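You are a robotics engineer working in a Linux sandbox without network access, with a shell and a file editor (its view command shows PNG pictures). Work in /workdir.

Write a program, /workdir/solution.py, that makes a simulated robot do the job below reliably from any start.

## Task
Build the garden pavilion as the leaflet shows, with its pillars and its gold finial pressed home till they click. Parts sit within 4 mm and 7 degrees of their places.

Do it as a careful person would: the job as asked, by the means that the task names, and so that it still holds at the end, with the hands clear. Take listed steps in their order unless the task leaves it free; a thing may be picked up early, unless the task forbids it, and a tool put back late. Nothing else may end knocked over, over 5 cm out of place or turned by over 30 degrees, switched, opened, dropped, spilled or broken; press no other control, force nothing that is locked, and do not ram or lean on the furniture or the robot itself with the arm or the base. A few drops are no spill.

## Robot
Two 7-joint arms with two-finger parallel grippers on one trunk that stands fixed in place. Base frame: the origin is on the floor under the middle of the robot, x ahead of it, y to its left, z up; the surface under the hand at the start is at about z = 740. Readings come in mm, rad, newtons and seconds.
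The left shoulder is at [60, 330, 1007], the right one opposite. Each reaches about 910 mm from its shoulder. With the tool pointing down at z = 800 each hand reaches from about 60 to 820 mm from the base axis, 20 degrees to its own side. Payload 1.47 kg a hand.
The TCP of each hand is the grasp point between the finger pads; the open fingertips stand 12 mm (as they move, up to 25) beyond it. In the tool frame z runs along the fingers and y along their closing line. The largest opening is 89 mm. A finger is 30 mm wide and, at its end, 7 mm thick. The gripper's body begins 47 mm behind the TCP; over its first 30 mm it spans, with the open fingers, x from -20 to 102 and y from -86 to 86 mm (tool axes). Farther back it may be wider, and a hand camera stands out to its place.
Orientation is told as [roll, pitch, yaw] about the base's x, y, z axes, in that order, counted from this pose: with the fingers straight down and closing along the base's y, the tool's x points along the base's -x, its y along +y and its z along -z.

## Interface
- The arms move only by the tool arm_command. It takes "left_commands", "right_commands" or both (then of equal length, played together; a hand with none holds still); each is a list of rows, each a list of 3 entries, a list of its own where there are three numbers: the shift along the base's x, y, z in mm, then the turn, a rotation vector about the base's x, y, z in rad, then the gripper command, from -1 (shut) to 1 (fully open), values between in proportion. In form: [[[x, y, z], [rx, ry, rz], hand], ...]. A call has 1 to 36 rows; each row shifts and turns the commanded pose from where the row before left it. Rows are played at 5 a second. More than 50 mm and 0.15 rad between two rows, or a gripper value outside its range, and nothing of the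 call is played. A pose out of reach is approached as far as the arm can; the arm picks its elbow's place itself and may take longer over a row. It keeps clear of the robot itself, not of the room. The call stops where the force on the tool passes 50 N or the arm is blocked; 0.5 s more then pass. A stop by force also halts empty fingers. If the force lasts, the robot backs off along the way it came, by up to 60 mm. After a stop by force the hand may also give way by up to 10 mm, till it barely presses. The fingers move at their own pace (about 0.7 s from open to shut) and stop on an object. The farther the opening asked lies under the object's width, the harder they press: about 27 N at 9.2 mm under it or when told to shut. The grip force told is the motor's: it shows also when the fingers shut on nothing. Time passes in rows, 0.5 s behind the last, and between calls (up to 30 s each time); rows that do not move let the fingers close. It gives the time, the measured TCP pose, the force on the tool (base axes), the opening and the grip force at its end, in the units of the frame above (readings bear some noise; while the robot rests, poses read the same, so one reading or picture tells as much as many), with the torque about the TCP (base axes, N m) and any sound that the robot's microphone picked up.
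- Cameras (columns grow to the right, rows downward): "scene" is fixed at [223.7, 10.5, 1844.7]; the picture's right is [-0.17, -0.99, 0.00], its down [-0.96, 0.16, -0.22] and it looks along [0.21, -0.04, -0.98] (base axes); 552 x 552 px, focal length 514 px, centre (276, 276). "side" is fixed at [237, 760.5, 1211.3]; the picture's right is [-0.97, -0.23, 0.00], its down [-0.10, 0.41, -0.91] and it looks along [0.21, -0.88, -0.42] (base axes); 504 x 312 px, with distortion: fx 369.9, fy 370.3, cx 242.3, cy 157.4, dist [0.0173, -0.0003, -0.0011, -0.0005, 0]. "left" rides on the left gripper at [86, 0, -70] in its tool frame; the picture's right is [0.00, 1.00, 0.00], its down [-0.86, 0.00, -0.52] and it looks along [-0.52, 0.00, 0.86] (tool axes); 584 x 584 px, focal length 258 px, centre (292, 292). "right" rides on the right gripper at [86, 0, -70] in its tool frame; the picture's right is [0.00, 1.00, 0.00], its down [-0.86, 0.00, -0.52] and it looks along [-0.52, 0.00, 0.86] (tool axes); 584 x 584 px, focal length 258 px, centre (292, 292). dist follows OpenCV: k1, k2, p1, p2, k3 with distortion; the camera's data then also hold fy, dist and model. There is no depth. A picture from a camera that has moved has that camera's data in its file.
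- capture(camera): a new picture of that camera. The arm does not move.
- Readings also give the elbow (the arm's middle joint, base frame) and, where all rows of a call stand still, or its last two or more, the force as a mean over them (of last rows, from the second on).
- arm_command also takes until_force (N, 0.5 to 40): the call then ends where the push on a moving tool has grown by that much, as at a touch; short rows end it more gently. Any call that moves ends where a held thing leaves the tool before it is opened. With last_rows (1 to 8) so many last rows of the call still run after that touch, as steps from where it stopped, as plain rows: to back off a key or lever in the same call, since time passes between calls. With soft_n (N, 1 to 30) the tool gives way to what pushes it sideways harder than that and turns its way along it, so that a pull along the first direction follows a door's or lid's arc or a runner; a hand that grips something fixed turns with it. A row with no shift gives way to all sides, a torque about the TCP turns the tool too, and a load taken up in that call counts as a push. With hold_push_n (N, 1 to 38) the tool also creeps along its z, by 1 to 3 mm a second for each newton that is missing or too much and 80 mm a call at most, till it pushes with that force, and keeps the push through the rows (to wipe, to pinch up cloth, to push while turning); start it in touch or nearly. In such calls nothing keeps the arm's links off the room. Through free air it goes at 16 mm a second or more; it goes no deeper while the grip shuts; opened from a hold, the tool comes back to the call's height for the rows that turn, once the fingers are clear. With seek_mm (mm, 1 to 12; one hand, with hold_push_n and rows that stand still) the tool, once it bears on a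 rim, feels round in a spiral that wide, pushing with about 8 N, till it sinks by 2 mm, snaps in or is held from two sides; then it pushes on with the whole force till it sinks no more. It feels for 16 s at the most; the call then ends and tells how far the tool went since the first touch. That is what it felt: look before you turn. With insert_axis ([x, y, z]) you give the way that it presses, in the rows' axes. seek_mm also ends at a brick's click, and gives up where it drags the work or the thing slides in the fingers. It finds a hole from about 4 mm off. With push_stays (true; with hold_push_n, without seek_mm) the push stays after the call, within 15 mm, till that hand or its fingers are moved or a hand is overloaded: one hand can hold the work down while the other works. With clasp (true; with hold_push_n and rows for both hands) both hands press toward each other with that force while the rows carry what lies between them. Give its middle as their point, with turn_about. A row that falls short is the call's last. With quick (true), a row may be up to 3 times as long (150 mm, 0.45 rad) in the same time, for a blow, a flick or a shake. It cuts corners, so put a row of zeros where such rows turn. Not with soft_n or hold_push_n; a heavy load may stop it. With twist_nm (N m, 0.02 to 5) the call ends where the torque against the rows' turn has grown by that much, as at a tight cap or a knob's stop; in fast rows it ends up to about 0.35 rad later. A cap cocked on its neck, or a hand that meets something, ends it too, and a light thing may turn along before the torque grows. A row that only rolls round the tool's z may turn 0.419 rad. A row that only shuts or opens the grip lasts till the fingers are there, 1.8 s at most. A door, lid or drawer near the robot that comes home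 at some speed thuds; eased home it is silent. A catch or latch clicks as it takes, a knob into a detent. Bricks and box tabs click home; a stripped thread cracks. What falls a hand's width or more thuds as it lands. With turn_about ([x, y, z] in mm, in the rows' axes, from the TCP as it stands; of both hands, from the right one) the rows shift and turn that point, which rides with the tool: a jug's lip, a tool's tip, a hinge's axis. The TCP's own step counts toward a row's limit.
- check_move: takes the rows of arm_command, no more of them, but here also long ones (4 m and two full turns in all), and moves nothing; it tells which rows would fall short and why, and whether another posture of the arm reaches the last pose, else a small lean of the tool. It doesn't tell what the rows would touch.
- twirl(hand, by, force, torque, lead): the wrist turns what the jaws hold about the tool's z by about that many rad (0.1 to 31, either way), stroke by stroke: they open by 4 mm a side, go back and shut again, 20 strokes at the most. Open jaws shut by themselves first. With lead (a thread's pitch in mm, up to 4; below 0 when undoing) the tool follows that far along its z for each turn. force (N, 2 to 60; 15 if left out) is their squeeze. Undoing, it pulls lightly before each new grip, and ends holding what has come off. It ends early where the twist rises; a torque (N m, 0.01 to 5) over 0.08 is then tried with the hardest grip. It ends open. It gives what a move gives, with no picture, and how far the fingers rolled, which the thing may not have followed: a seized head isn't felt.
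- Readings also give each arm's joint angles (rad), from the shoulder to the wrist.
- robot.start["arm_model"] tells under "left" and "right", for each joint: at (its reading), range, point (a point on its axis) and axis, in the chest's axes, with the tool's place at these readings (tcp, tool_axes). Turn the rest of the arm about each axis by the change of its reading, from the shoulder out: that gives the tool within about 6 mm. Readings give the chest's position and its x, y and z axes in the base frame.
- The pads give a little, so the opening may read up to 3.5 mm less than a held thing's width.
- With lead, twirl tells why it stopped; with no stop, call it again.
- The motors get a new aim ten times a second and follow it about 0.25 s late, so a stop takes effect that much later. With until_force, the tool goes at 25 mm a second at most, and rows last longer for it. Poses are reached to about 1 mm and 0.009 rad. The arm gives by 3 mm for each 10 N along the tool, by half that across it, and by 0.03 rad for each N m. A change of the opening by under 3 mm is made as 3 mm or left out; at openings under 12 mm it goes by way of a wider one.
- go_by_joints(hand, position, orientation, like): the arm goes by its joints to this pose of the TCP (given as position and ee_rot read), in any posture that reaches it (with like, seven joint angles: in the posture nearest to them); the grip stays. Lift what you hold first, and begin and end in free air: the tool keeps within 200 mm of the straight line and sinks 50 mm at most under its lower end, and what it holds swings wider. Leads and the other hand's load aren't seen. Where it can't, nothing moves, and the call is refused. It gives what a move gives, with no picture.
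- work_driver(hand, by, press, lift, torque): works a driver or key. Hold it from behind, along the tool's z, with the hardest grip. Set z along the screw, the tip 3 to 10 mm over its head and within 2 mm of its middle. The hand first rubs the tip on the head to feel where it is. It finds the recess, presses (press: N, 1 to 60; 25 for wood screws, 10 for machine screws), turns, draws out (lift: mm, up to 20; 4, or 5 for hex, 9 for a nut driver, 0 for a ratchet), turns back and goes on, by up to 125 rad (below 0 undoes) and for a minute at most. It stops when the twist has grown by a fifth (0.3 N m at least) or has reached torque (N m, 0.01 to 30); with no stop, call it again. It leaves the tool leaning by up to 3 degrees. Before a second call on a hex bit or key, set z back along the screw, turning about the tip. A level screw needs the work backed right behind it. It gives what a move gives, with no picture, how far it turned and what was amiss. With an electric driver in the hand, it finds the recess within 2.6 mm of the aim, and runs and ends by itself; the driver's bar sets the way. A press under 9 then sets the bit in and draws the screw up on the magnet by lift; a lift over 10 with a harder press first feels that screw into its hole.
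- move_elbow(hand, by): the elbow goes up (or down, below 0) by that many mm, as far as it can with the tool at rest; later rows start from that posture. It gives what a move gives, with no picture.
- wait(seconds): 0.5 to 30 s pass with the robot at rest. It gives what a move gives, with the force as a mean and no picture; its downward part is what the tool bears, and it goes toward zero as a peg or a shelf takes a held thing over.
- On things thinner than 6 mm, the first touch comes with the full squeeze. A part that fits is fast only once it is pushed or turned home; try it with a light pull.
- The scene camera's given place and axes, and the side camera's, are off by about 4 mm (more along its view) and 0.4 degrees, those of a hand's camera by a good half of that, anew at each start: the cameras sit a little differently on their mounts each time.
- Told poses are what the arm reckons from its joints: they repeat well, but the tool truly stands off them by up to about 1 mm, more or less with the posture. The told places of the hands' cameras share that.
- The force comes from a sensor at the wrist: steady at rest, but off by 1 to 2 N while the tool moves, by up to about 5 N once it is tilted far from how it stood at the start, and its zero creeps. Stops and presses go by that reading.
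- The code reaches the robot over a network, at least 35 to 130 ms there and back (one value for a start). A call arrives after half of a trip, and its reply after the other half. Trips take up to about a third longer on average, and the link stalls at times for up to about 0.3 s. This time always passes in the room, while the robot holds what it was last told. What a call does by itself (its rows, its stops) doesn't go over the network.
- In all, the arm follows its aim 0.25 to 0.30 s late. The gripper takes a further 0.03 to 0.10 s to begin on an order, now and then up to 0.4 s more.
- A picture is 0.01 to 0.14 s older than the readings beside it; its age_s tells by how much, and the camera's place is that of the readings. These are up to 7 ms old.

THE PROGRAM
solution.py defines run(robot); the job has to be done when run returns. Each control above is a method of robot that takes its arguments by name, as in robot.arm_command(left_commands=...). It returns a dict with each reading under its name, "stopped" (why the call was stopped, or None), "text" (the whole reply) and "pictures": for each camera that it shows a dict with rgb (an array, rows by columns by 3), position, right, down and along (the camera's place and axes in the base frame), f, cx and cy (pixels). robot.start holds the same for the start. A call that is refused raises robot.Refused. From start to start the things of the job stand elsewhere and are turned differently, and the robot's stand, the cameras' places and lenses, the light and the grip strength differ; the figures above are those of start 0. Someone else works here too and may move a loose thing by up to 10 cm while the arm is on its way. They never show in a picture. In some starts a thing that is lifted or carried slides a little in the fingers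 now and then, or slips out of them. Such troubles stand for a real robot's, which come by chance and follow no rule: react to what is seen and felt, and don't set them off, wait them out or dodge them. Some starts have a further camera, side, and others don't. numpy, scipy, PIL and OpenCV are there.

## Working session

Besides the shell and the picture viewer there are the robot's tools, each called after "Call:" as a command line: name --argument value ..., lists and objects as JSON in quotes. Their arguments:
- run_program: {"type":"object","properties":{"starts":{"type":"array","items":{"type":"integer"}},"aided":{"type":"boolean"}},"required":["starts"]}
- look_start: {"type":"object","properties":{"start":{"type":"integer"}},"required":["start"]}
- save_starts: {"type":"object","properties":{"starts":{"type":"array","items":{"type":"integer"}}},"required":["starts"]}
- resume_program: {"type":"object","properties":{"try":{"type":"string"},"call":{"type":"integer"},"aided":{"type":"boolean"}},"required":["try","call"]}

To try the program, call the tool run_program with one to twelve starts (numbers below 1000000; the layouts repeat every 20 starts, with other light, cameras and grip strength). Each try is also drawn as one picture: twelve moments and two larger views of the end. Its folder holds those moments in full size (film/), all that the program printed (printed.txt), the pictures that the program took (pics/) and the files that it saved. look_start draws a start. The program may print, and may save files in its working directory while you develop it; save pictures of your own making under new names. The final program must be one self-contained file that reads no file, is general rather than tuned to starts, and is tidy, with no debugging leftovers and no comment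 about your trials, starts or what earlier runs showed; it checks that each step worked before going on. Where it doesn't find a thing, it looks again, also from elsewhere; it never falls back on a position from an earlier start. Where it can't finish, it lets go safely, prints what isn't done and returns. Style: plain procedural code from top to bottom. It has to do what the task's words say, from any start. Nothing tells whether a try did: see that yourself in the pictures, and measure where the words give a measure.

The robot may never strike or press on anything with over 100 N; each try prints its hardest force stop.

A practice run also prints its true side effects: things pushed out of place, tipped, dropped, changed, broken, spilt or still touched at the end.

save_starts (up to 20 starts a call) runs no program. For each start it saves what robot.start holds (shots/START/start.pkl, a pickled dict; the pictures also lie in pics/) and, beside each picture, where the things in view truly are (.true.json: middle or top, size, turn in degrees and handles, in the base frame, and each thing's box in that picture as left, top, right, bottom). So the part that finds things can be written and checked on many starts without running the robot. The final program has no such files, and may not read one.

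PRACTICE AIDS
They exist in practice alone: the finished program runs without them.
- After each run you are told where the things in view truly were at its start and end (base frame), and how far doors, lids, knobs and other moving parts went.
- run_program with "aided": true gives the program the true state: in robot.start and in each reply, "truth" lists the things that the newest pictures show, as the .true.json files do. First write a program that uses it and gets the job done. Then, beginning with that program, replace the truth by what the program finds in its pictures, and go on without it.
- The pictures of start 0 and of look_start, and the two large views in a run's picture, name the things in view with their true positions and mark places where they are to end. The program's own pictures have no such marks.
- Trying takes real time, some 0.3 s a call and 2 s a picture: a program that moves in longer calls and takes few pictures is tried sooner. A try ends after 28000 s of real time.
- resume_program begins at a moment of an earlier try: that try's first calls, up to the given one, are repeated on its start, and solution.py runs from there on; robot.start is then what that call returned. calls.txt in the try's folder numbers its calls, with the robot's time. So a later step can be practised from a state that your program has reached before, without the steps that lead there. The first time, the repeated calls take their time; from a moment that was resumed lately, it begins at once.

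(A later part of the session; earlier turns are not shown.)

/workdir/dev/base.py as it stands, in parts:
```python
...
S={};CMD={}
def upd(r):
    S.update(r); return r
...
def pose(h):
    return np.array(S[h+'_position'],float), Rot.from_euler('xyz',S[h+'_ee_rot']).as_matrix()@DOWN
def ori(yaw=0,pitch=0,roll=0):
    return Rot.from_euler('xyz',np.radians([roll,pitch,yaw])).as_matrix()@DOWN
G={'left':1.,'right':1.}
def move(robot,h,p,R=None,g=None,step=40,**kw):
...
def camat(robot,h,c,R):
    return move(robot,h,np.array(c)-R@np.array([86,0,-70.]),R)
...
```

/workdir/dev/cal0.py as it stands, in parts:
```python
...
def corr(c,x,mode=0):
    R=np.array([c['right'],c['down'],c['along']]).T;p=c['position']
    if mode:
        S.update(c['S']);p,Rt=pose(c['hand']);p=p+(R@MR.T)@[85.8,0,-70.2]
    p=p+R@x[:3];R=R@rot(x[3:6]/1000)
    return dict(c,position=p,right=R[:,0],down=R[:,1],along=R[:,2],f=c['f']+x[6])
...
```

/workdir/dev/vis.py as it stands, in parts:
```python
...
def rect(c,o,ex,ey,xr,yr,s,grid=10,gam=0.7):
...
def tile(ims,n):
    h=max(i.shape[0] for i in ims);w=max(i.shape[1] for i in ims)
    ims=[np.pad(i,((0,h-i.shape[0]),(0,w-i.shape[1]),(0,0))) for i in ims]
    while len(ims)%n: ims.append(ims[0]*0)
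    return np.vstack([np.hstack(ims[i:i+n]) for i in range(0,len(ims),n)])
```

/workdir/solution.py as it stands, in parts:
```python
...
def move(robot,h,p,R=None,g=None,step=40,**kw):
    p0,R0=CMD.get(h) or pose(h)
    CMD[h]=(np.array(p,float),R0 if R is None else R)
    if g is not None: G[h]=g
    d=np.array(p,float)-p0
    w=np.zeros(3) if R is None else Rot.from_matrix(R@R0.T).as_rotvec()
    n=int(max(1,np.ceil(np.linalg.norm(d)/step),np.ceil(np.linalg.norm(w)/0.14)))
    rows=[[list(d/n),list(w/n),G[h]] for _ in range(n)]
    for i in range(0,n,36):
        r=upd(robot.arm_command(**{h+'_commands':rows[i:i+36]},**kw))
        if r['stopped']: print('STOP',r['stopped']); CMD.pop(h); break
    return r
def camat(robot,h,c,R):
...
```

View /tmp/a.png

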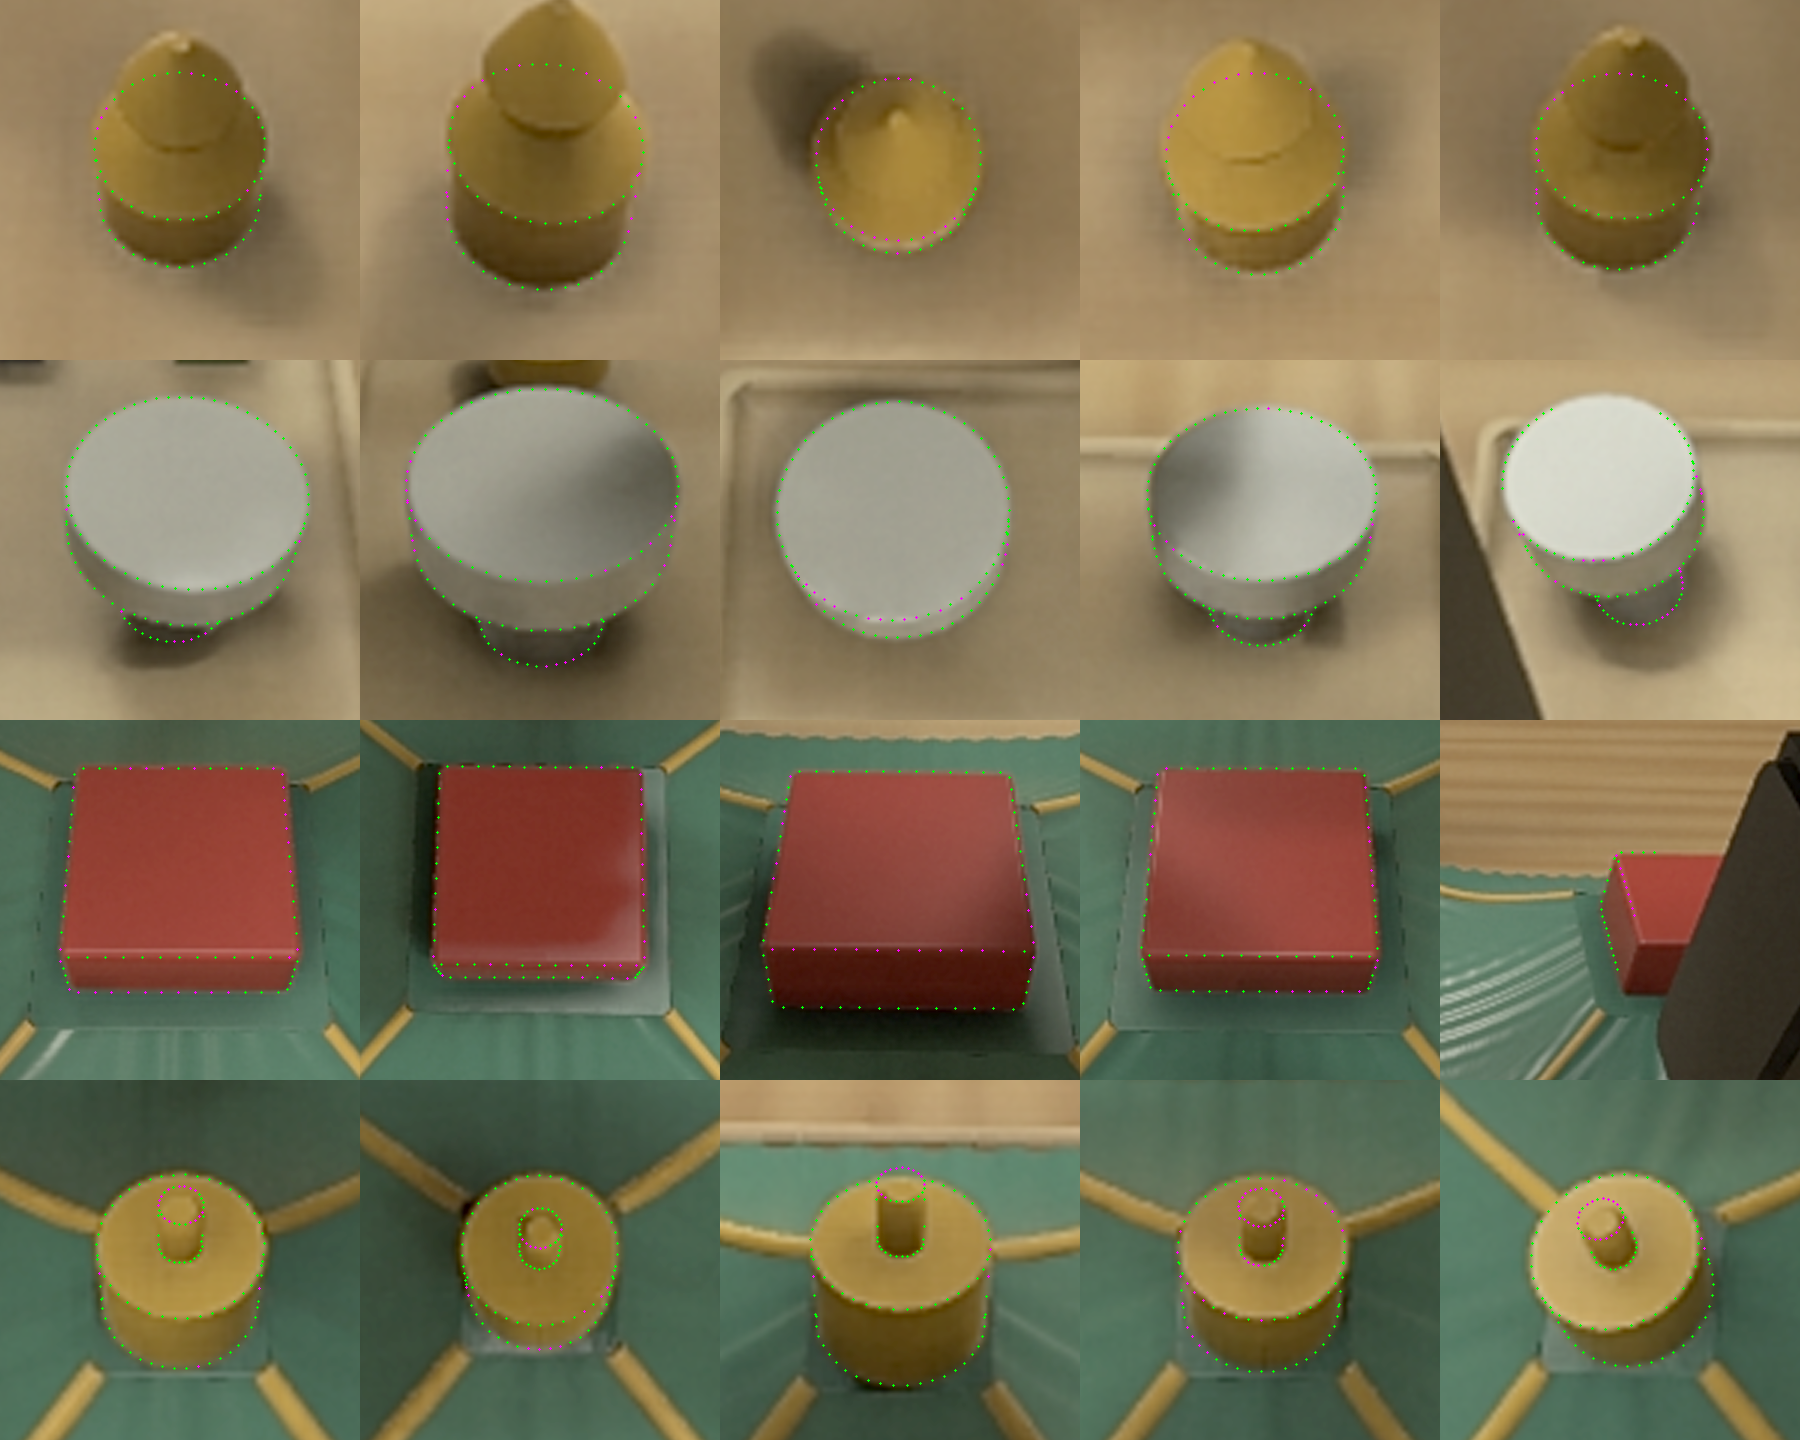

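```bash
cd /workdir; cat dev/base.py > solution.py; cat >> solution.py <<'E'
def run(robot):
    upd(robot.start)
    PICS=[]; L=open('log.txt','w')
    def log(*a): print(*a,file=L,flush=True)
    def snap(h,tag):
        r=robot.capture(camera=h); p=r['pictures'][h]; p['hand']=h;p['tag']=tag;p['S']={k:v for k,v in S.items() if k not in('pictures','truth')};PICS.append(p); pickle.dump(PICS,open('pics.pkl','wb'))
    def row(h,d,n=1,w=(0,0,0),**kw):
        r=upd(robot.arm_command(**{h+'_commands':[[list(d),list(w),G[h]]]*n},**kw))
        CMD[h]=(CMD[h][0]+n*np.array(d),CMD[h][1])
        if r['stopped'] or 'hold_push_n' in kw: CMD[h]=pose(h)
        log('row',d,n,kw,r['clock'],r[h+'_position'],r[h+'_contact_force'],r[h+'_opening'],r[h+'_grip_force'],r['stopped'],{k:v for k,v in r.items() if not k.startswith(('left','right','chest','clock','text','pict','stopped','truth'))})
    def grip(h,w): G[h]=w/44.45-1;row(h,(0,0,0),4)
    OFF={'left':np.array([.95,-.25,.1]),'right':np.array([-1,.6,-.2])}
    def pick(h,p,yaw,w):
        p=np.array(p)+OFF[h]+[0,0,24]
        move(robot,h,[p[0],p[1],960],ori(yaw),w/44.45-1);move(robot,h,p,ori(yaw),step=20);grip(h,0);row(h,(0,0,5),6);move(robot,h,[p[0],p[1],1000]);row(h,(0,0,0),3);return p
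    def put(h,p,yaw,w):
        move(robot,h,[p[0],p[1],1000],ori(yaw));move(robot,h,p+[0,0,16],step=20);row(h,(0,0,0));row(h,(0,0,-1),18,until_force=3);grip(h,w);move(robot,h,[p[0],p[1],1000])
    def show(h,t,dz,y):
        o='left' if h=='right' else 'right';s=1 if h=='left' else -1
        move(robot,h,[450,y,1000+dz],ori(180-90*s));row(h,(0,0,0));snap(o,t);snap(h,t+'_in')
        move(robot,h,[450,y+s*dz*.5,1000+dz*.87],ori(180-90*s,-35));row(h,(0,0,0));snap(o,t)
        move(robot,h,[450,y,1000+dz],ori(180));row(h,(0,0,0));snap(o,t)
    move(robot,'right',[450,-270,1000],ori(-135));move(robot,'right',[450,-270,1000],ori(-270));camat(robot,'right',[450,-220,1000],ori(90,-40))
    move(robot,'left',[450,200,1000],ori(135))
    h='left'
    p=pick(h,[384.86,5.91,764],180,50);show(h,'table',30,-50);put(h,np.array([537.18,-182.8,782+24])+OFF[h],180,50) if 0 else None
    def away(): move(robot,'right',[400,-480,1000],ori(135))
    def back(): move(robot,'left',[450,200,1020],ori(180));camat(robot,'right',[450,-220,1000],ori(90,-40))
    away();put(h,np.array([537.18,-182.8,782+24])+OFF[h],180,50);back()
    p=pick(h,[622.55,17.06,825],180,35);show(h,'pillar',80,-50);away()
    q=np.array([537.18-50+.6,-182.8+50+.6,825+24+5.5])+OFF[h]
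    move(robot,h,[q[0],q[1],1000],ori(180));move(robot,h,q+[0,0,14],step=20);row(h,(0,0,0));snap(h,'hover')
    for i in range(10):
        row(h,(0,0,-2.2));
        if S['left_contact_force'][2]>28: break
    snap(h,'pressed');grip(h,35);move(robot,h,[q[0],q[1],1000]);snap(h,'after');back()
    p=pick(h,[505.43,146.81,766],179,25);show(h,'rail',30,-50);put(h,p,179,25)
    p=pick(h,[386.04,59.84,749],180,40);show(h,'cap',25,-50);put(h,p,180,40)
    p=pick(h,[503.3,32.7,748.5],179,30);show(h,'beam',25,-20);put(h,p,179,30)
    away();move(robot,'left',[450,200,1000],ori(270));camat(robot,'left',[450,80,1000],ori(270,-40));h='right'
    p=pick(h,[568.27,-348.55,749],180,36);show(h,'finial',25,-90);put(h,p,180,36)
    p=pick(h,[563.95,-491.65,798],180,60);show(h,'lroof',70,-170);put(h,p,180,60)
    p=pick(h,[423.7,-369.22,789],180,40);show(h,'sroof',60,-140);put(h,p,180,40)
    p=pick(h,[434.95,-485.62,758],202.4,70);show(h,'storey',30,-100);put(h,p,202.4,70)
E
```

```text
(no output)
```

Call:
run_program --starts '[0]'

```text
start 0: the program crashed; ended at 192 s after 125 calls; force stops 1, the hardest at 50 N; side effects: pavilion blue is still touched; picture: runs/005_start0/film.png
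truly, at the start (base frame, mm): stone terrace middle [526.0, -183.0, 755.0], turned -90.0 degrees; tiny round table middle [386.0, 6.0, 760.0], turned -91.0 degrees; gold capital middle [461.0, 303.0, 746.0], turned -139.0 degrees; gold capital middle [388.0, 164.0, 752.0], turned -91.0 degrees; gold capital middle [388.0, 112.0, 752.0], turned -91.0 degrees; gold capital middle [387.0, 60.0, 752.0], turned -91.0 degrees; lattice railing middle [507.0, 223.0, 763.0], turned -1.0 degrees; lattice railing middle [507.0, 185.0, 763.0], turned -1.0 degrees; lattice railing middle [506.0, 147.0, 763.0], turned -1.0 degrees; blue beam middle [505.0, 109.0, 751.0], turned -1.0 degrees; blue beam middle [504.0, 33.0, 751.0], turned -1.0 degrees; green beam middle [505.0, 71.0, 751.0], turned -1.0 degrees; green beam middle [503.0, -5.0, 751.0], turned -1.0 degrees; large roof middle [563.0, -491.0, 778.0], turned -91.0 degrees; window storey middle [434.0, -485.0, 761.0], turned -157.0 degrees; small roof middle [423.0, -369.0, 776.0], turned -91.0 degrees
truly, at the end (base frame, mm): stone terrace middle [526.0, -183.0, 755.0], turned -90.0 degrees; tiny round table middle [527.0, -151.0, 778.0], turned -116.0 degrees; gold capital middle [461.0, 303.0, 746.0], turned -139.0 degrees; gold capital middle [388.0, 164.0, 752.0], turned -91.0 degrees; gold capital middle [388.0, 105.0, 752.0], turned -91.0 degrees; gold capital middle [389.0, 75.0, 752.0], turned -90.0 degrees; lattice railing middle [507.0, 223.0, 763.0], turned -1.0 degrees; lattice railing middle [508.0, 191.0, 765.0], turned -1.0 degrees; lattice railing middle [507.0, 143.0, 765.0], turned -1.0 degrees; blue beam middle [505.0, 109.0, 751.0], turned -1.0 degrees; blue beam middle [451.0, -3.0, 1008.0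], turned -64.0 degrees; green beam middle [505.0, 71.0, 751.0], turned -1.0 degrees; green beam middle [503.0, -5.0, 751.0], turned -1.0 degrees; large roof middle [563.0, -491.0, 778.0], turned -91.0 degrees; window storey middle [434.0, -485.0, 761.0], turned -157.0 degrees; small roof middle [423.0, -369.0, 776.0], turned -91.0 degrees
STOP stopped in row 5 (left hand): the force on the tool passed its limit at 50 N (the readings are from after the stop) (hand on the other arm); the commanded pose is now the measured one
Traceback (most recent call last):
  File "solution.py", line 73, in run
    p=pick(h,[503.3,32.7,748.5],179,30);show(h,'beam',25,-20);put(h,p,179,30)
                                        ~~~~^^^^^^^^^^^^^^^^^
  File "solution.py", line 56, in show
    move(robot,h,[450,y,1000+dz],ori(180));row(h,(0,0,0));snap(o,t)
                                           ~~~^^^^^^^^^^^
  File "solution.py", line 42, in row
    CMD[h]=(CMD[h][0]+n*np.array(d),CMD[h][1])
            ~~~^^^
KeyError: 'left'
```

```bash
cd /workdir; grep -v "^row (0, 0, 0) 1 {}.*None {}" runs/005_start0/log.txt | cut -c5-330 | sed 's/None {}//; s/ {} / /; s/, /,/g'
```

```text
(0,0,0) 4 20.0 [386.6,5.9,787.8] [-0.1,-0.1,0.1] 34.0 26.5 
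(0,0,5) 6 21.9 [386.7,5.9,817.9] [-0.1,0.0,-0.3] 34.0 27.2 
(0,0,0) 3 24.7 [386.4,6.4,999.4] [0.1,0.0,-0.4] 34.0 27.0 
(0,0,-1) 18 {'until_force': 3} 47.3 [525.8,-162.7,806.5] [0.0,0.1,0.1] 34.0 26.9 
(0,0,0) 4 49.5 [525.8,-162.6,806.5] [-0.1,0.2,0.1] 50.8 0.1 
(0,0,0) 4 65.6 [610.6,37.8,850.0] [-0.2,0.1,-0.5] 0.0 21.9 
(0,0,5) 6 67.5 [611.2,37.0,881.8] [0.1,0.0,-0.1] 0.0 22.1 
(0,0,0) 3 70.3 [611.2,36.6,1001.7] [0.0,0.0,0.2] 0.0 21.8 
(0,0,-2.2) 1 89.6 [475.9,-112.2,868.8] [0.1,-0.1,0.0] 0.0 22.0 
(0,0,-2.2) 1 90.4 [475.9,-112.3,866.7] [0.0,-0.2,0.1] 0.0 21.5 
(0,0,-2.2) 1 91.2 [475.8,-112.4,864.8] [-0.1,-0.1,0.1] 0.0 22.4 
(0,0,-2.2) 1 92.1 [475.7,-112.1,862.6] [0.0,-0.1,0.1] 0.0 22.1 
(0,0,-2.2) 1 92.9 [475.5,-112.1,860.0] [0.0,-0.2,0.0] 0.0 22.0 
(0,0,-2.2) 1 93.8 [475.8,-112.0,857.7] [-0.1,-0.2,0.1] 0.0 22.0 
(0,0,-2.2) 1 94.6 [475.9,-112.3,855.9] [-0.1,-0.1,0.0] 0.0 21.5 
(0,0,-2.2) 1 95.4 [475.9,-112.5,853.1] [0.0,-0.1,-0.2] 0.0 21.3 
(0,0,-2.2) 1 96.3 [476.1,-112.6,851.1] [0.1,-0.1,0.0] 0.0 21.6 
(0,0,-2.2) 1 97.1 [476.0,-112.6,848.8] [0.0,-0.2,0.1] 0.0 21.7 
(0,0,0) 4 99.0 [476.0,-112.6,848.9] [-0.1,-0.1,0.1] 34.9 0.0 
(0,0,0) 4 111.2 [495.0,165.3,796.5] [-0.3,0.0,7.7] 0.0 21.1 
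(0,0,5) 6 113.1 [494.2,166.0,822.1] [0.1,-0.2,-0.2] 0.0 21.4 
(0,0,0) 3 116.0 [493.1,166.4,1002.4] [-0.1,0.0,0.0] 0.0 21.5 
(0,0,-1) 18 {'until_force': 3} 136.3 [493.9,166.6,789.9] [-0.2,-0.1,0.2] 0.0 21.4 
(0,0,0) 4 138.0 [493.8,166.6,789.8] [-0.2,0.0,0.1] 24.8 0.1 
(0,0,0) 4 145.7 [377.5,75.4,782.6] [-0.3,-4.1,13.0] 0.0 21.1 
(0,0,5) 6 147.0 [374.3,80.2,795.5] [-0.4,0.1,-0.1] 0.0 15.3 stopped in row 5 (left hand): the held thing left the tool; the commanded pose is now the measured one {}
(0,0,0) 3 150.1 [386.5,59.9,999.7] [-0.2,-0.1,-0.3] 0.0 15.1 
(0,0,-1) 18 {'until_force': 3} 168.5 [387.5,60.6,782.5] [-0.1,-0.2,0.2] 0.0 15.9 stopped in row 10 (left hand): the force on the tool changed by as much as was asked; the commanded pose now lies on the row's line,as far along as the tool got {}
(0,0,0) 4 170.4 [387.5,60.6,782.6] [-0.1,-0.2,0.1] 40.0 0.1 
(0,0,0) 4 178.1 [503.6,32.7,772.9] [-0.1,-0.1,-0.2] 13.9 27.3 
(0,0,5) 6 179.9 [504.0,32.6,802.9] [-0.1,-0.1,-0.3] 13.9 27.2 
(0,0,0) 3 182.8 [503.8,32.8,999.8] [-0.2,-0.2,-0.3] 13.9 27.5 
```

```bash
cd /workdir; head -8 runs/005_start0/log.txt | cut -c5-400 ;  python3 -c "
import pickle,cv2,numpy as np
from dev.vis import *
P=pickle.load(open('runs/005_start0/pics.pkl','rb'))
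m=[(255*(p['rgb'][::-1,::-1,::-1][60:400,60:-60]/255.)**0.7).astype('uint8') for p in P if p['tag'][:4] in('tabl','beam')]
cv2.imwrite('/tmp/a.png',tile(m,4))
print(P[3]['S']['text'])
"
```

```text
(0, 0, 0) 4 {} 20.0 [386.6, 5.9, 787.8] [-0.1, -0.1, 0.1] 34.0 26.5 None {}
(0, 0, 5) 6 {} 21.9 [386.7, 5.9, 817.9] [-0.1, 0.0, -0.3] 34.0 27.2 None {}
(0, 0, 0) 3 {} 24.7 [386.4, 6.4, 999.4] [0.1, 0.0, -0.4] 34.0 27.0 None {}
(0, 0, 0) 1 {} 28.6 [462.0, -37.3, 1025.4] [16.6, 10.8, -5.1] 34.0 26.6 None {}
(0, 0, 0) 1 {} 31.3 [463.6, -29.3, 1047.2] [12.8, 15.3, 26.2] 34.0 26.9 None {}
(0, 0, 0) 1 {} 35.3 [449.5, -48.4, 1028.9] [0.1, 0.0, -0.1] 34.0 26.9 None {}
(0, 0, 0) 1 {} 43.1 [525.7, -162.7, 824.7] [0.2, -0.1, 0.0] 34.0 26.5 None {}
(0, 0, -1) 18 {'until_force': 3} 47.3 [525.8, -162.7, 806.5] [0.0, 0.1, 0.1] 34.0 26.9 None {}
clock: 35.3
left_position: [449.5, -48.4, 1028.9]
left_ee_rot: [0.0, -0.002, -3.14]
left_contact_force: [0.1, 0.0, -0.1]
left_mean force: [0.03, 0.04, -0.11]
left_moment: [-0.02, 0.0, 0.0]
left_opening: 34.0
left_grip_force: 26.9
left_joint angles: [0.904, 0.227, -0.155, 1.583, 0.037, 1.337, 0.747]
left_elbow: [138.0, 243.0, 1281.0]
right_position: [450.1, -109.9, 1001.1]
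right_ee_rot: [0.0, -0.696, 1.573]
right_contact_force: [0.2, 0.1, -0.2]
right_mean force: [0.3, 0.14, -0.22]
right_moment: [0.01, -0.01, -0.03]
right_opening: 88.7
right_grip_force: 0.0
right_joint angles: [-2.075, 0.316, 2.377, 2.337, 0.579, 0.894, 1.538]
right_elbow: [65.0, -396.3, 1297.1]
left joints allow a turn about the tool's z of: [3.84, -2.269]
chest position: [-0.0, -0.0, 1007.0]
chest axes: [[1.0, 0.0, 0.0], [0.0, 1.0, 0.0], [0.0, 0.0, 1.0]]
```

View /tmp/a.png

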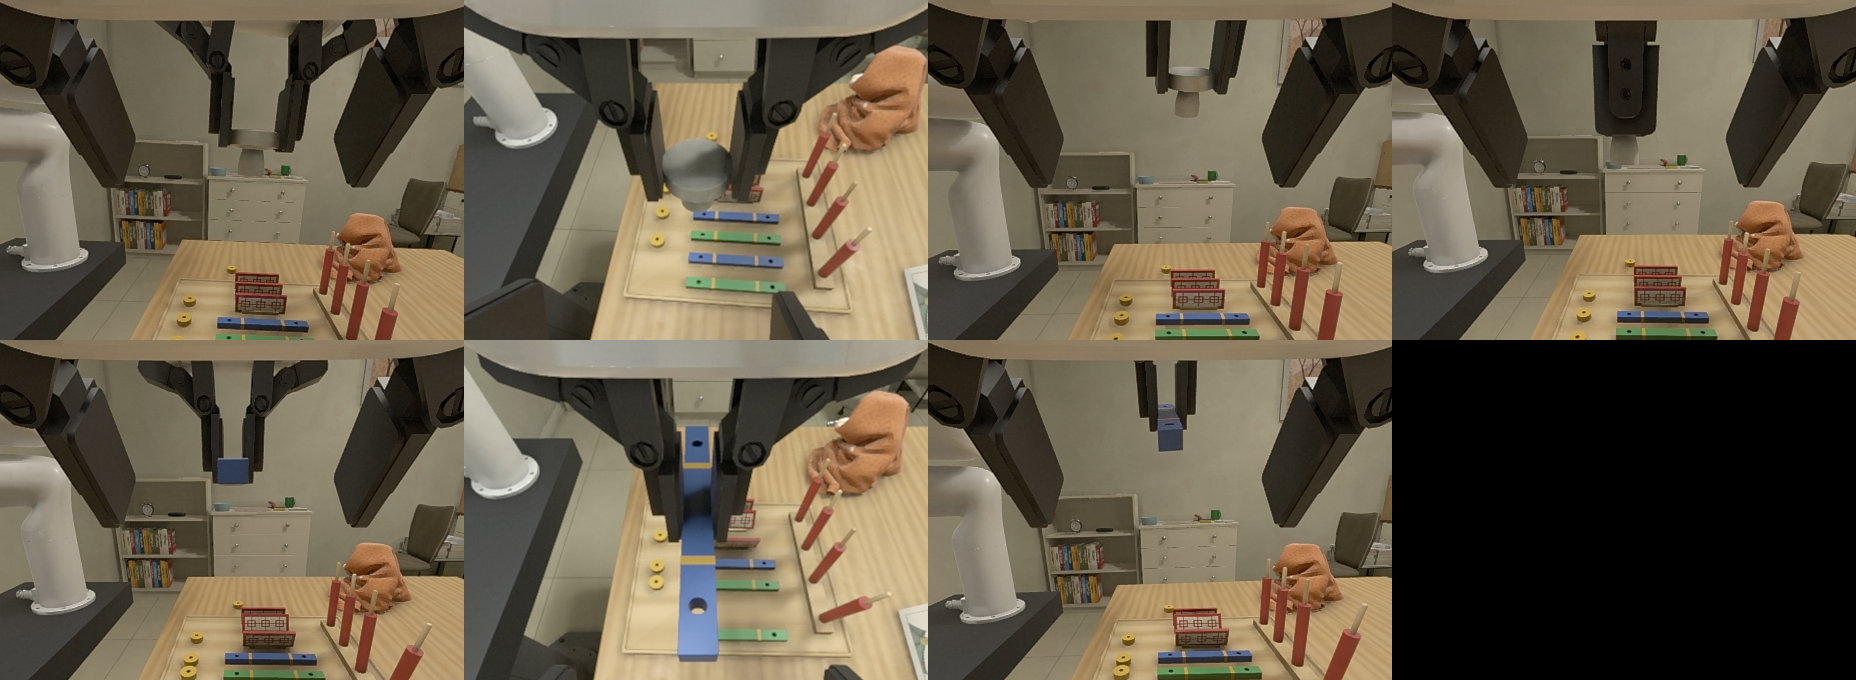

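```bash
cd /workdir; python3 - <<'E'
s=open('solution.py').read()
s=s.replace("CMD.pop(h); break\n","CMD[h]=pose(h); break\n    if np.linalg.norm(pose(h)[0]-CMD[h][0])>4: print('short',h,p,pose(h)[0]); CMD[h]=pose(h)\n")
s=s.replace("ori(180-90*s","ori(180+90*s")
s=s.replace("[450,-220,1000],ori(90,-40)","[450,-220,1000],ori(90,-50)").replace("[450,80,1000],ori(270,-40)","[450,120,1000],ori(270,-50)")
s=s.replace("'table',30,-50","'table',30,-15").replace("'pillar',80,-50","'pillar',80,-15").replace("'rail',30,-50","'rail',30,-15").replace("'lroof',70,-170","'lroof',70,-150").replace("'sroof',60,-140","'sroof',60,-100")
s='\n'.join(l for l in s.split('\n') if "'cap'" not in l and "'beam'" not in l)
open('solution.py','w').write(s)
E
```

```text
(no output)
```

Call:
run_program --starts '[0]'

```text
start 0: the program ran to its end; ended at 287 s after 179 calls; force stops 1, the hardest at 50 N; side effects: none; picture: runs/006_start0/film.png
truly, at the start (base frame, mm): stone terrace middle [526.0, -183.0, 755.0], turned -90.0 degrees; tiny round table middle [386.0, 6.0, 760.0], turned -91.0 degrees; gold capital middle [461.0, 303.0, 746.0], turned -139.0 degrees; gold capital middle [388.0, 164.0, 752.0], turned -91.0 degrees; gold capital middle [388.0, 112.0, 752.0], turned -91.0 degrees; gold capital middle [387.0, 60.0, 752.0], turned -91.0 degrees; lattice railing middle [507.0, 223.0, 763.0], turned -1.0 degrees; lattice railing middle [507.0, 185.0, 763.0], turned -1.0 degrees; lattice railing middle [506.0, 147.0, 763.0], turned -1.0 degrees; blue beam middle [505.0, 109.0, 751.0], turned -1.0 degrees; blue beam middle [504.0, 33.0, 751.0], turned -1.0 degrees; green beam middle [505.0, 71.0, 751.0], turned -1.0 degrees; green beam middle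 [503.0, -5.0, 751.0], turned -1.0 degrees; large roof middle [563.0, -491.0, 778.0], turned -91.0 degrees; window storey middle [434.0, -485.0, 761.0], turned -157.0 degrees; small roof middle [423.0, -369.0, 776.0], turned -91.0 degrees
truly, at the end (base frame, mm): stone terrace middle [526.0, -183.0, 755.0], turned -90.0 degrees; tiny round table middle [398.0, 23.0, 759.0], turned -112.0 degrees; gold capital middle [461.0, 303.0, 746.0], turned -139.0 degrees; gold capital middle [388.0, 163.0, 752.0], turned -91.0 degrees; gold capital middle [388.0, 111.0, 752.0], turned -91.0 degrees; gold capital middle [387.0, 59.0, 752.0], turned -91.0 degrees; lattice railing middle [507.0, 222.0, 763.0], turned -1.0 degrees; lattice railing middle [507.0, 184.0, 763.0], turned -1.0 degrees; lattice railing middle [507.0, 146.0, 763.0], turned -1.0 degrees; blue beam middle [505.0, 108.0, 751.0], turned -1.0 degrees; blue beam middle [504.0, 32.0, 751.0], turned -1.0 degrees; green beam middle [505.0, 70.0, 751.0], turned -1.0 degrees; green beam middle [504.0, -6.0, 751.0], turned -1.0 degrees; large roof middle [564.0, -491.0, 778.0], turned -91.0 degrees; window storey middle [434.0, -485.0, 761.0], turned -158.0 degrees; small roof middle [424.0, -368.0, 776.0], turned -91.0 degrees
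short left [385.81   5.66 788.1 ] [388.2   5.5 795.9]
short left [np.float64(538.13), np.float64(-183.05), 1000] [ 526.7 -163.7 1001.7]
short left [np.float64(538.13), np.float64(-183.05), 1000] [ 536.7 -181.2  944.9]
```

```bash
cd /workdir; grep -v "^row (0, 0, [05]) [136] {}.*None {}" runs/006_start0/log.txt | cut -c5-330 | sed 's/None {}//; s/ {} / /; s/, /,/g; s/(.* hand): the force.*/TOUCH/'; python3 -c "
import pickle,cv2,numpy as np
from dev.vis import *
P=pickle.load(open('runs/006_start0/pics.pkl','rb'))
f=lambda p:(255*(p['rgb'][::-1,::-1,::-1][160:380,160:-160]/255.)**0.7).astype('uint8')
m=[f(p) for p in P if p['tag'] in('table','pillar','rail','finial','lroof','sroof','storey')]
m=m[0::3]+m[1::3]+m[2::3]
cv2.imwrite('/tmp/a.png',tile(m,7))
"
```

```text
TOUCH
(0,0,5) 6 21.4 [388.7,6.1,825.8] [-0.1,-0.1,-0.3] 0.0 20.7 None {'stops so far': '1,the hardest at 50 N'}
(0,0,0) 3 24.3 [385.7,5.2,998.7] [0.1,-0.1,0.1] 0.0 20.5 None {'stops so far': '1,the hardest at 50 N'}
(0,0,0) 1 28.1 [449.1,-15.0,1029.1] [0.0,0.0,0.0] 0.0 20.5 None {'stops so far': '1,the hardest at 50 N'}
(0,0,0) 1 30.8 [449.0,-0.1,1025.0] [-0.2,0.1,-0.1] 0.0 20.7 None {'stops so far': '1,the hardest at 50 N'}
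(0,0,0) 1 34.8 [449.1,-14.6,1028.7] [0.1,-0.1,-0.2] 0.0 20.0 None {'stops so far': '1,the hardest at 50 N'}
(0,0,0) 1 42.8 [537.4,-182.6,822.2] [0.1,-0.3,0.1] 0.0 20.5 None {'stops so far': '1,the hardest at 50 N'}
(0,0,-1) 18 {'until_force': 3} 47.0 [537.8,-182.4,804.1] [0.1,0.0,0.1] 0.0 20.2 None {'stops so far': '1,the hardest at 50 N'}
(0,0,0) 4 48.9 [537.8,-182.5,804.1] [-0.1,-0.1,0.2] 50.3 0.0 None {'stops so far': '1,the hardest at 50 N'}
(0,0,0) 4 64.2 [622.8,16.3,848.7] [-0.5,0.1,1.8] 14.8 26.5 None {'stops so far': '1,the hardest at 50 N'}
(0,0,5) 6 66.0 [623.3,16.5,878.0] [-0.1,-0.1,-0.5] 14.8 27.2 None {'stops so far': '1,the hardest at 50 N'}
(0,0,0) 3 68.8 [623.7,16.6,998.5] [0.0,-0.1,0.0] 14.8 26.4 None {'stops so far': '1,the hardest at 50 N'}
(0,0,0) 1 72.9 [449.2,-15.7,1079.0] [0.2,-0.1,0.2] 14.8 26.7 None {'stops so far': '1,the hardest at 50 N'}
(0,0,0) 1 75.6 [450.2,24.2,1069.0] [-0.2,0.1,-0.1] 14.8 26.8 None {'stops so far': '1,the hardest at 50 N'}
(0,0,0) 1 79.5 [449.2,-15.8,1079.5] [-0.1,0.2,-0.3] 14.8 26.5 None {'stops so far': '1,the hardest at 50 N'}
(0,0,0) 1 88.3 [488.4,-133.0,868.6] [0.2,0.1,0.0] 14.8 27.2 None {'stops so far': '1,the hardest at 50 N'}
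(0,0,-2.2) 1 89.2 [488.1,-133.2,865.9] [-0.5,0.2,0.8] 14.8 27.2 None {'stops so far': '1,the hardest at 50 N'}
(0,0,-2.2) 1 90.1 [488.2,-133.2,865.9] [-1.0,0.8,3.3] 14.8 26.6 None {'stops so far': '1,the hardest at 50 N'}
(0,0,-2.2) 1 90.9 [488.3,-133.1,861.6] [0.1,0.0,-0.1] 14.8 27.1 None {'stops so far': '1,the hardest at 50 N'}
(0,0,-2.2) 1 91.7 [488.0,-133.0,858.8] [0.1,-0.2,-0.3] 14.8 26.3 None {'stops so far': '1,the hardest at 50 N'}
(0,0,-2.2) 1 92.6 [488.1,-133.1,856.6] [0.0,-0.1,-0.2] 14.8 26.7 None {'stops so far': '1,the hardest at 50 N'}
(0,0,-2.2) 1 93.4 [488.1,-133.0,856.0] [-0.2,0.4,2.1] 14.8 27.3 None {'stops so far': '1,the hardest at 50 N'}
(0,0,-2.2) 1 94.2 [488.3,-133.1,856.0] [-0.7,1.0,5.1] 14.8 27.2 None {'stops so far': '1,the hardest at 50 N'}
(0,0,-2.2) 1 95.1 [489.0,-133.3,856.0] [-1.2,1.7,7.5] 14.8 27.5 None {'stops so far': '1,the hardest at 50 N'}
(0,0,-2.2) 1 95.9 [489.5,-133.6,855.9] [-1.2,2.2,11.0] 14.8 26.6 None {'stops so far': '1,the hardest at 50 N'}
(0,0,-2.2) 1 96.7 [490.3,-134.0,855.5] [-1.1,2.6,13.0] 15.1 26.9 None {'stops so far': '1,the hardest at 50 N'}
(0,0,0) 4 99.1 [490.5,-134.1,854.8] [0.2,-0.1,-0.1] 34.9 0.1 None {'stops so far': '1,the hardest at 50 N'}
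(0,0,0) 4 111.2 [505.7,146.1,789.0] [-0.4,0.6,0.0] 4.8 25.0 None {'stops so far': '1,the hardest at 50 N'}
(0,0,5) 6 113.0 [506.4,145.6,819.8] [0.0,0.0,-0.3] 4.8 25.5 None {'stops so far': '1,the hardest at 50 N'}
(0,0,0) 3 115.9 [505.6,145.3,999.5] [0.0,0.0,-0.1] 4.8 25.4 None {'stops so far': '1,the hardest at 50 N'}
(0,0,0) 1 119.7 [449.0,-16.5,1029.4] [-0.2,0.1,-0.1] 4.8 25.3 None {'stops so far': '1,the hardest at 50 N'}
(0,0,0) 1 122.4 [449.3,-2.0,1025.7] [-0.1,0.1,-0.2] 4.8 25.7 None {'stops so far': '1,the hardest at 50 N'}
(0,0,0) 1 126.4 [449.9,-15.9,1029.0] [0.1,0.0,0.1] 4.8 24.6 None {'stops so far': '1,the hardest at 50 N'}
(0,0,0) 1 131.7 [506.0,145.4,804.9] [0.0,0.0,-0.1] 4.8 25.1 None {'stops so far': '1,the hardest at 50 N'}
TOUCH
(0,0,0) 4 136.5 [506.4,146.0,793.8] [-0.1,-0.1,0.2] 24.8 0.1 None {'stops so far': '1,the hardest at 50 N'}
(0,0,0) 4 152.3 [567.2,-349.0,773.2] [0.2,0.2,0.6] 18.9 27.0 None {'stops so far': '1,the hardest at 50 N'}
(0,0,5) 6 154.1 [566.5,-349.0,803.6] [0.4,0.0,0.0] 18.9 26.7 None {'stops so far': '1,the hardest at 50 N'}
(0,0,0) 3 157.0 [566.9,-349.0,1000.2] [0.2,0.2,-0.4] 18.9 27.2 None {'stops so far': '1,the hardest at 50 N'}
(0,0,0) 1 160.9 [449.4,-90.9,1025.3] [0.2,-0.1,0.2] 18.9 26.9 None {'stops so far': '1,the hardest at 50 N'}
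(0,0,0) 1 163.7 [449.0,-103.6,1022.1] [0.7,0.4,0.0] 18.9 27.1 None {'stops so far': '1,the hardest at 50 N'}
(0,0,0) 1 167.7 [449.2,-91.6,1025.6] [0.1,0.1,0.0] 18.9 26.7 None {'stops so far': '1,the hardest at 50 N'}
(0,0,0) 1 173.8 [566.5,-349.1,789.3] [0.3,-0.1,0.2] 18.9 26.6 None {'stops so far': '1,the hardest at 50 N'}
TOUCH
(0,0,0) 4 179.7 [566.8,-349.5,772.9] [0.1,0.2,0.4] 35.5 0.2 None {'stops so far': '1,the hardest at 50 N'}
(0,0,0) 4 187.0 [562.8,-490.5,822.1] [0.3,0.4,0.4] 40.0 26.8 None {'stops so far': '1,the hardest at 50 N'}
(0,0,5) 6 188.8 [563.2,-491.2,852.3] [0.2,0.0,-0.7] 40.0 26.4 None {'stops so far': '1,the hardest at 50 N'}
(0,0,0) 3 191.5 [563.2,-491.1,1000.6] [0.1,0.2,-0.7] 40.0 26.7 None {'stops so far': '1,the hardest at 50 N'}
(0,0,0) 1 195.4 [450.2,-149.7,1070.2] [0.1,0.0,-0.7] 40.0 27.0 None {'stops so far': '1,the hardest at 50 N'}
(0,0,0) 1 198.1 [450.4,-184.8,1061.1] [0.5,0.4,-0.9] 40.0 26.8 None {'stops so far': '1,the hardest at 50 N'}
(0,0,0) 1 202.1 [450.3,-150.2,1071.0] [0.1,-0.1,-0.7] 40.0 27.0 None {'stops so far': '1,the hardest at 50 N'}
(0,0,0) 1 209.7 [563.6,-491.1,839.4] [0.2,-0.1,-0.6] 40.0 26.5 None {'stops so far': '1,the hardest at 50 N'}
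TOUCH
(0,0,0) 4 216.0 [563.9,-491.3,822.1] [0.0,0.1,0.5] 60.4 0.1 None {'stops so far': '1,the hardest at 50 N'}
(0,0,0) 4 223.5 [422.4,-367.8,812.8] [0.1,0.1,0.9] 18.0 27.0 None {'stops so far': '1,the hardest at 50 N'}
(0,0,5) 6 225.3 [422.1,-367.8,842.8] [0.2,0.2,-0.3] 18.0 27.2 None {'stops so far': '1,the hardest at 50 N'}
(0,0,0) 3 228.0 [421.5,-367.5,1000.3] [-0.1,0.2,-0.1] 18.0 27.4 None {'stops so far': '1,the hardest at 50 N'}
(0,0,0) 1 231.9 [449.6,-99.7,1059.7] [0.1,0.0,-0.1] 18.0 26.8 None {'stops so far': '1,the hardest at 50 N'}
(0,0,0) 1 234.6 [450.0,-129.1,1052.5] [0.3,0.3,-0.1] 18.0 27.3 None {'stops so far': '1,the hardest at 50 N'}
(0,0,0) 1 238.6 [449.8,-99.5,1059.3] [0.0,0.2,-0.2] 18.0 27.2 None {'stops so far': '1,the hardest at 50 N'}
(0,0,0) 1 244.0 [422.1,-367.7,828.2] [0.2,0.1,0.1] 18.0 26.9 None {'stops so far': '1,the hardest at 50 N'}
TOUCH
(0,0,0) 4 249.9 [422.2,-367.9,813.0] [0.2,0.3,0.6] 39.6 0.1 None {'stops so far': '1,the hardest at 50 N'}
(0,0,0) 4 257.3 [433.0,-485.0,781.8] [0.2,0.3,0.5] 50.0 27.1 None {'stops so far': '1,the hardest at 50 N'}
(0,0,5) 6 259.1 [433.0,-484.6,812.0] [0.4,0.1,0.3] 50.0 27.3 None {'stops so far': '1,the hardest at 50 N'}
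(0,0,0) 3 262.0 [432.5,-484.5,999.7] [0.1,0.4,0.1] 50.0 27.1 None {'stops so far': '1,the hardest at 50 N'}
(0,0,0) 1 266.5 [448.9,-100.1,1029.6] [0.0,0.3,0.4] 50.0 26.9 None {'stops so far': '1,the hardest at 50 N'}
(0,0,0) 1 269.2 [449.3,-114.4,1026.1] [0.3,0.3,0.1] 50.0 26.6 None {'stops so far': '1,the hardest at 50 N'}
(0,0,0) 1 273.2 [449.9,-100.1,1029.9] [0.0,0.3,0.1] 50.0 27.0 None {'stops so far': '1,the hardest at 50 N'}
(0,0,0) 1 279.8 [433.4,-484.8,797.1] [-0.2,0.5,0.7] 50.0 26.6 None {'stops so far': '1,the hardest at 50 N'}
TOUCH
(0,0,0) 4 285.5 [433.4,-485.3,781.8] [0.1,0.3,0.3] 70.0 0.1 None {'stops so far': '1,the hardest at 50 N'}
```

View /tmp/a.png

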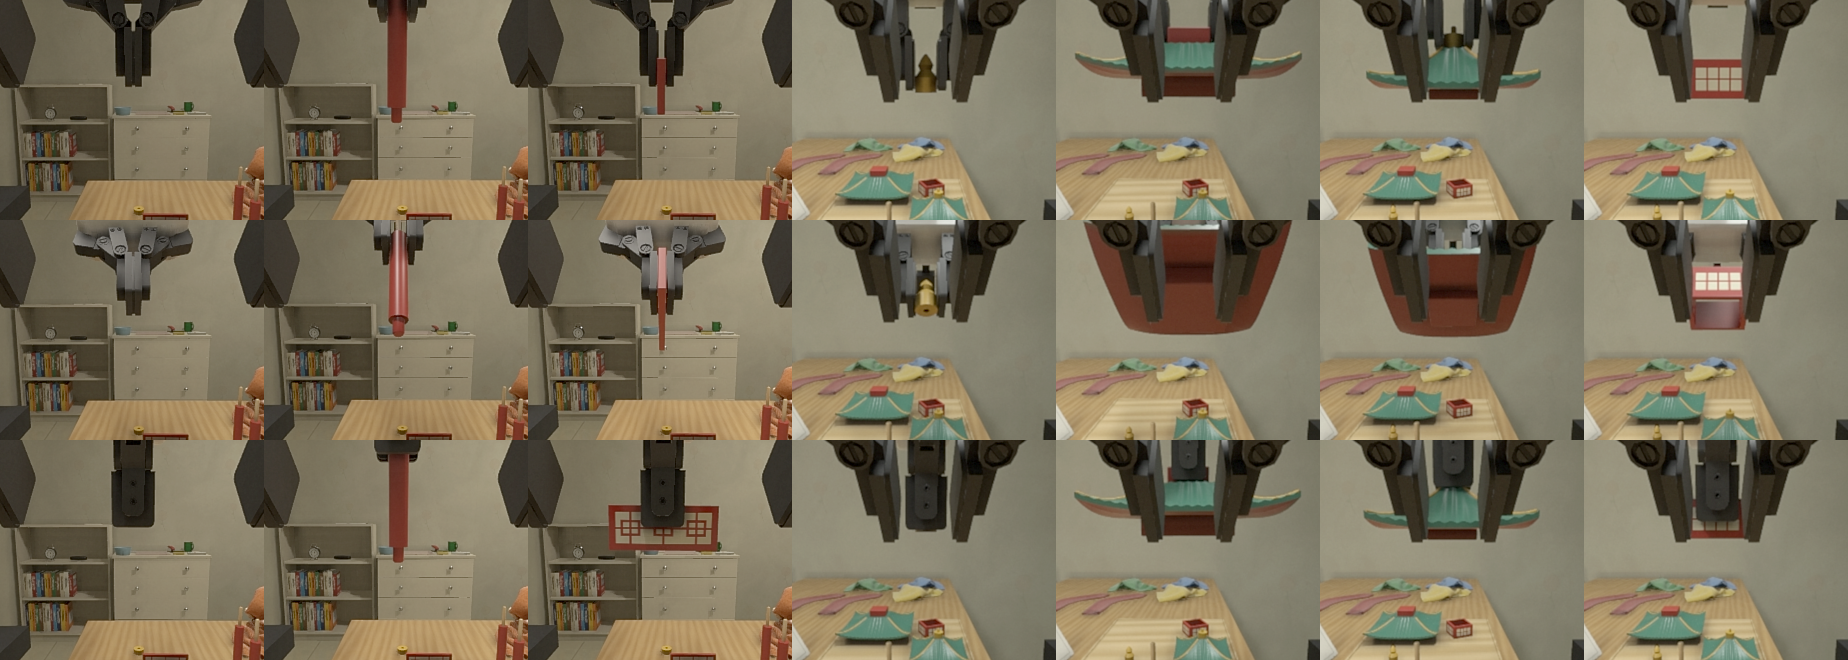

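```bash
cd /workdir; python3 - <<'E'
from dev.data0 import *
P=[corr(c,CAL[c['hand']]) for c in pickle.load(open('runs/006_start0/pics.pkl','rb'))]
def r(t,i,xr,zr,s,dy=0):
    c=tag(t,P)[i];S.update(c['S']);p,R=pose('left' if c['hand']=='right' else 'right')
    return rect(c,p+[0,dy,0],[1,0,0],[0,0,-1],xr,zr,s,gam=.55)
a=np.hstack([r('lroof',0,(-110,110),(0,100),4),r('sroof',0,(-70,70),(-10,90),4),r('pillar',0,(-25,25),(20,120),4)])
b=np.hstack([r('finial',0,(-25,25),(-15,35),8),r('rail',2,(-50,50),(0,50),8)]+[cv2.resize((255*(tag('lroof',P)[1]['rgb'][::-1,::-1,::-1][100:300,180:400]/255)**.6).astype('uint8'),None,fx=2,fy=2,interpolation=2)])
c=np.hstack([(255*(c['rgb'][::-1,::-1,::-1][40:400,180:404]/255)**.7).astype('uint8') for c in P if c['tag'] in('pillar_in','hover','after','rail_in','finial_in','lroof_in','sroof_in','storey_in')])
cv2.imwrite('/tmp/a.png',tile([a,b,c],1))
E
```

```text
(no output)
```

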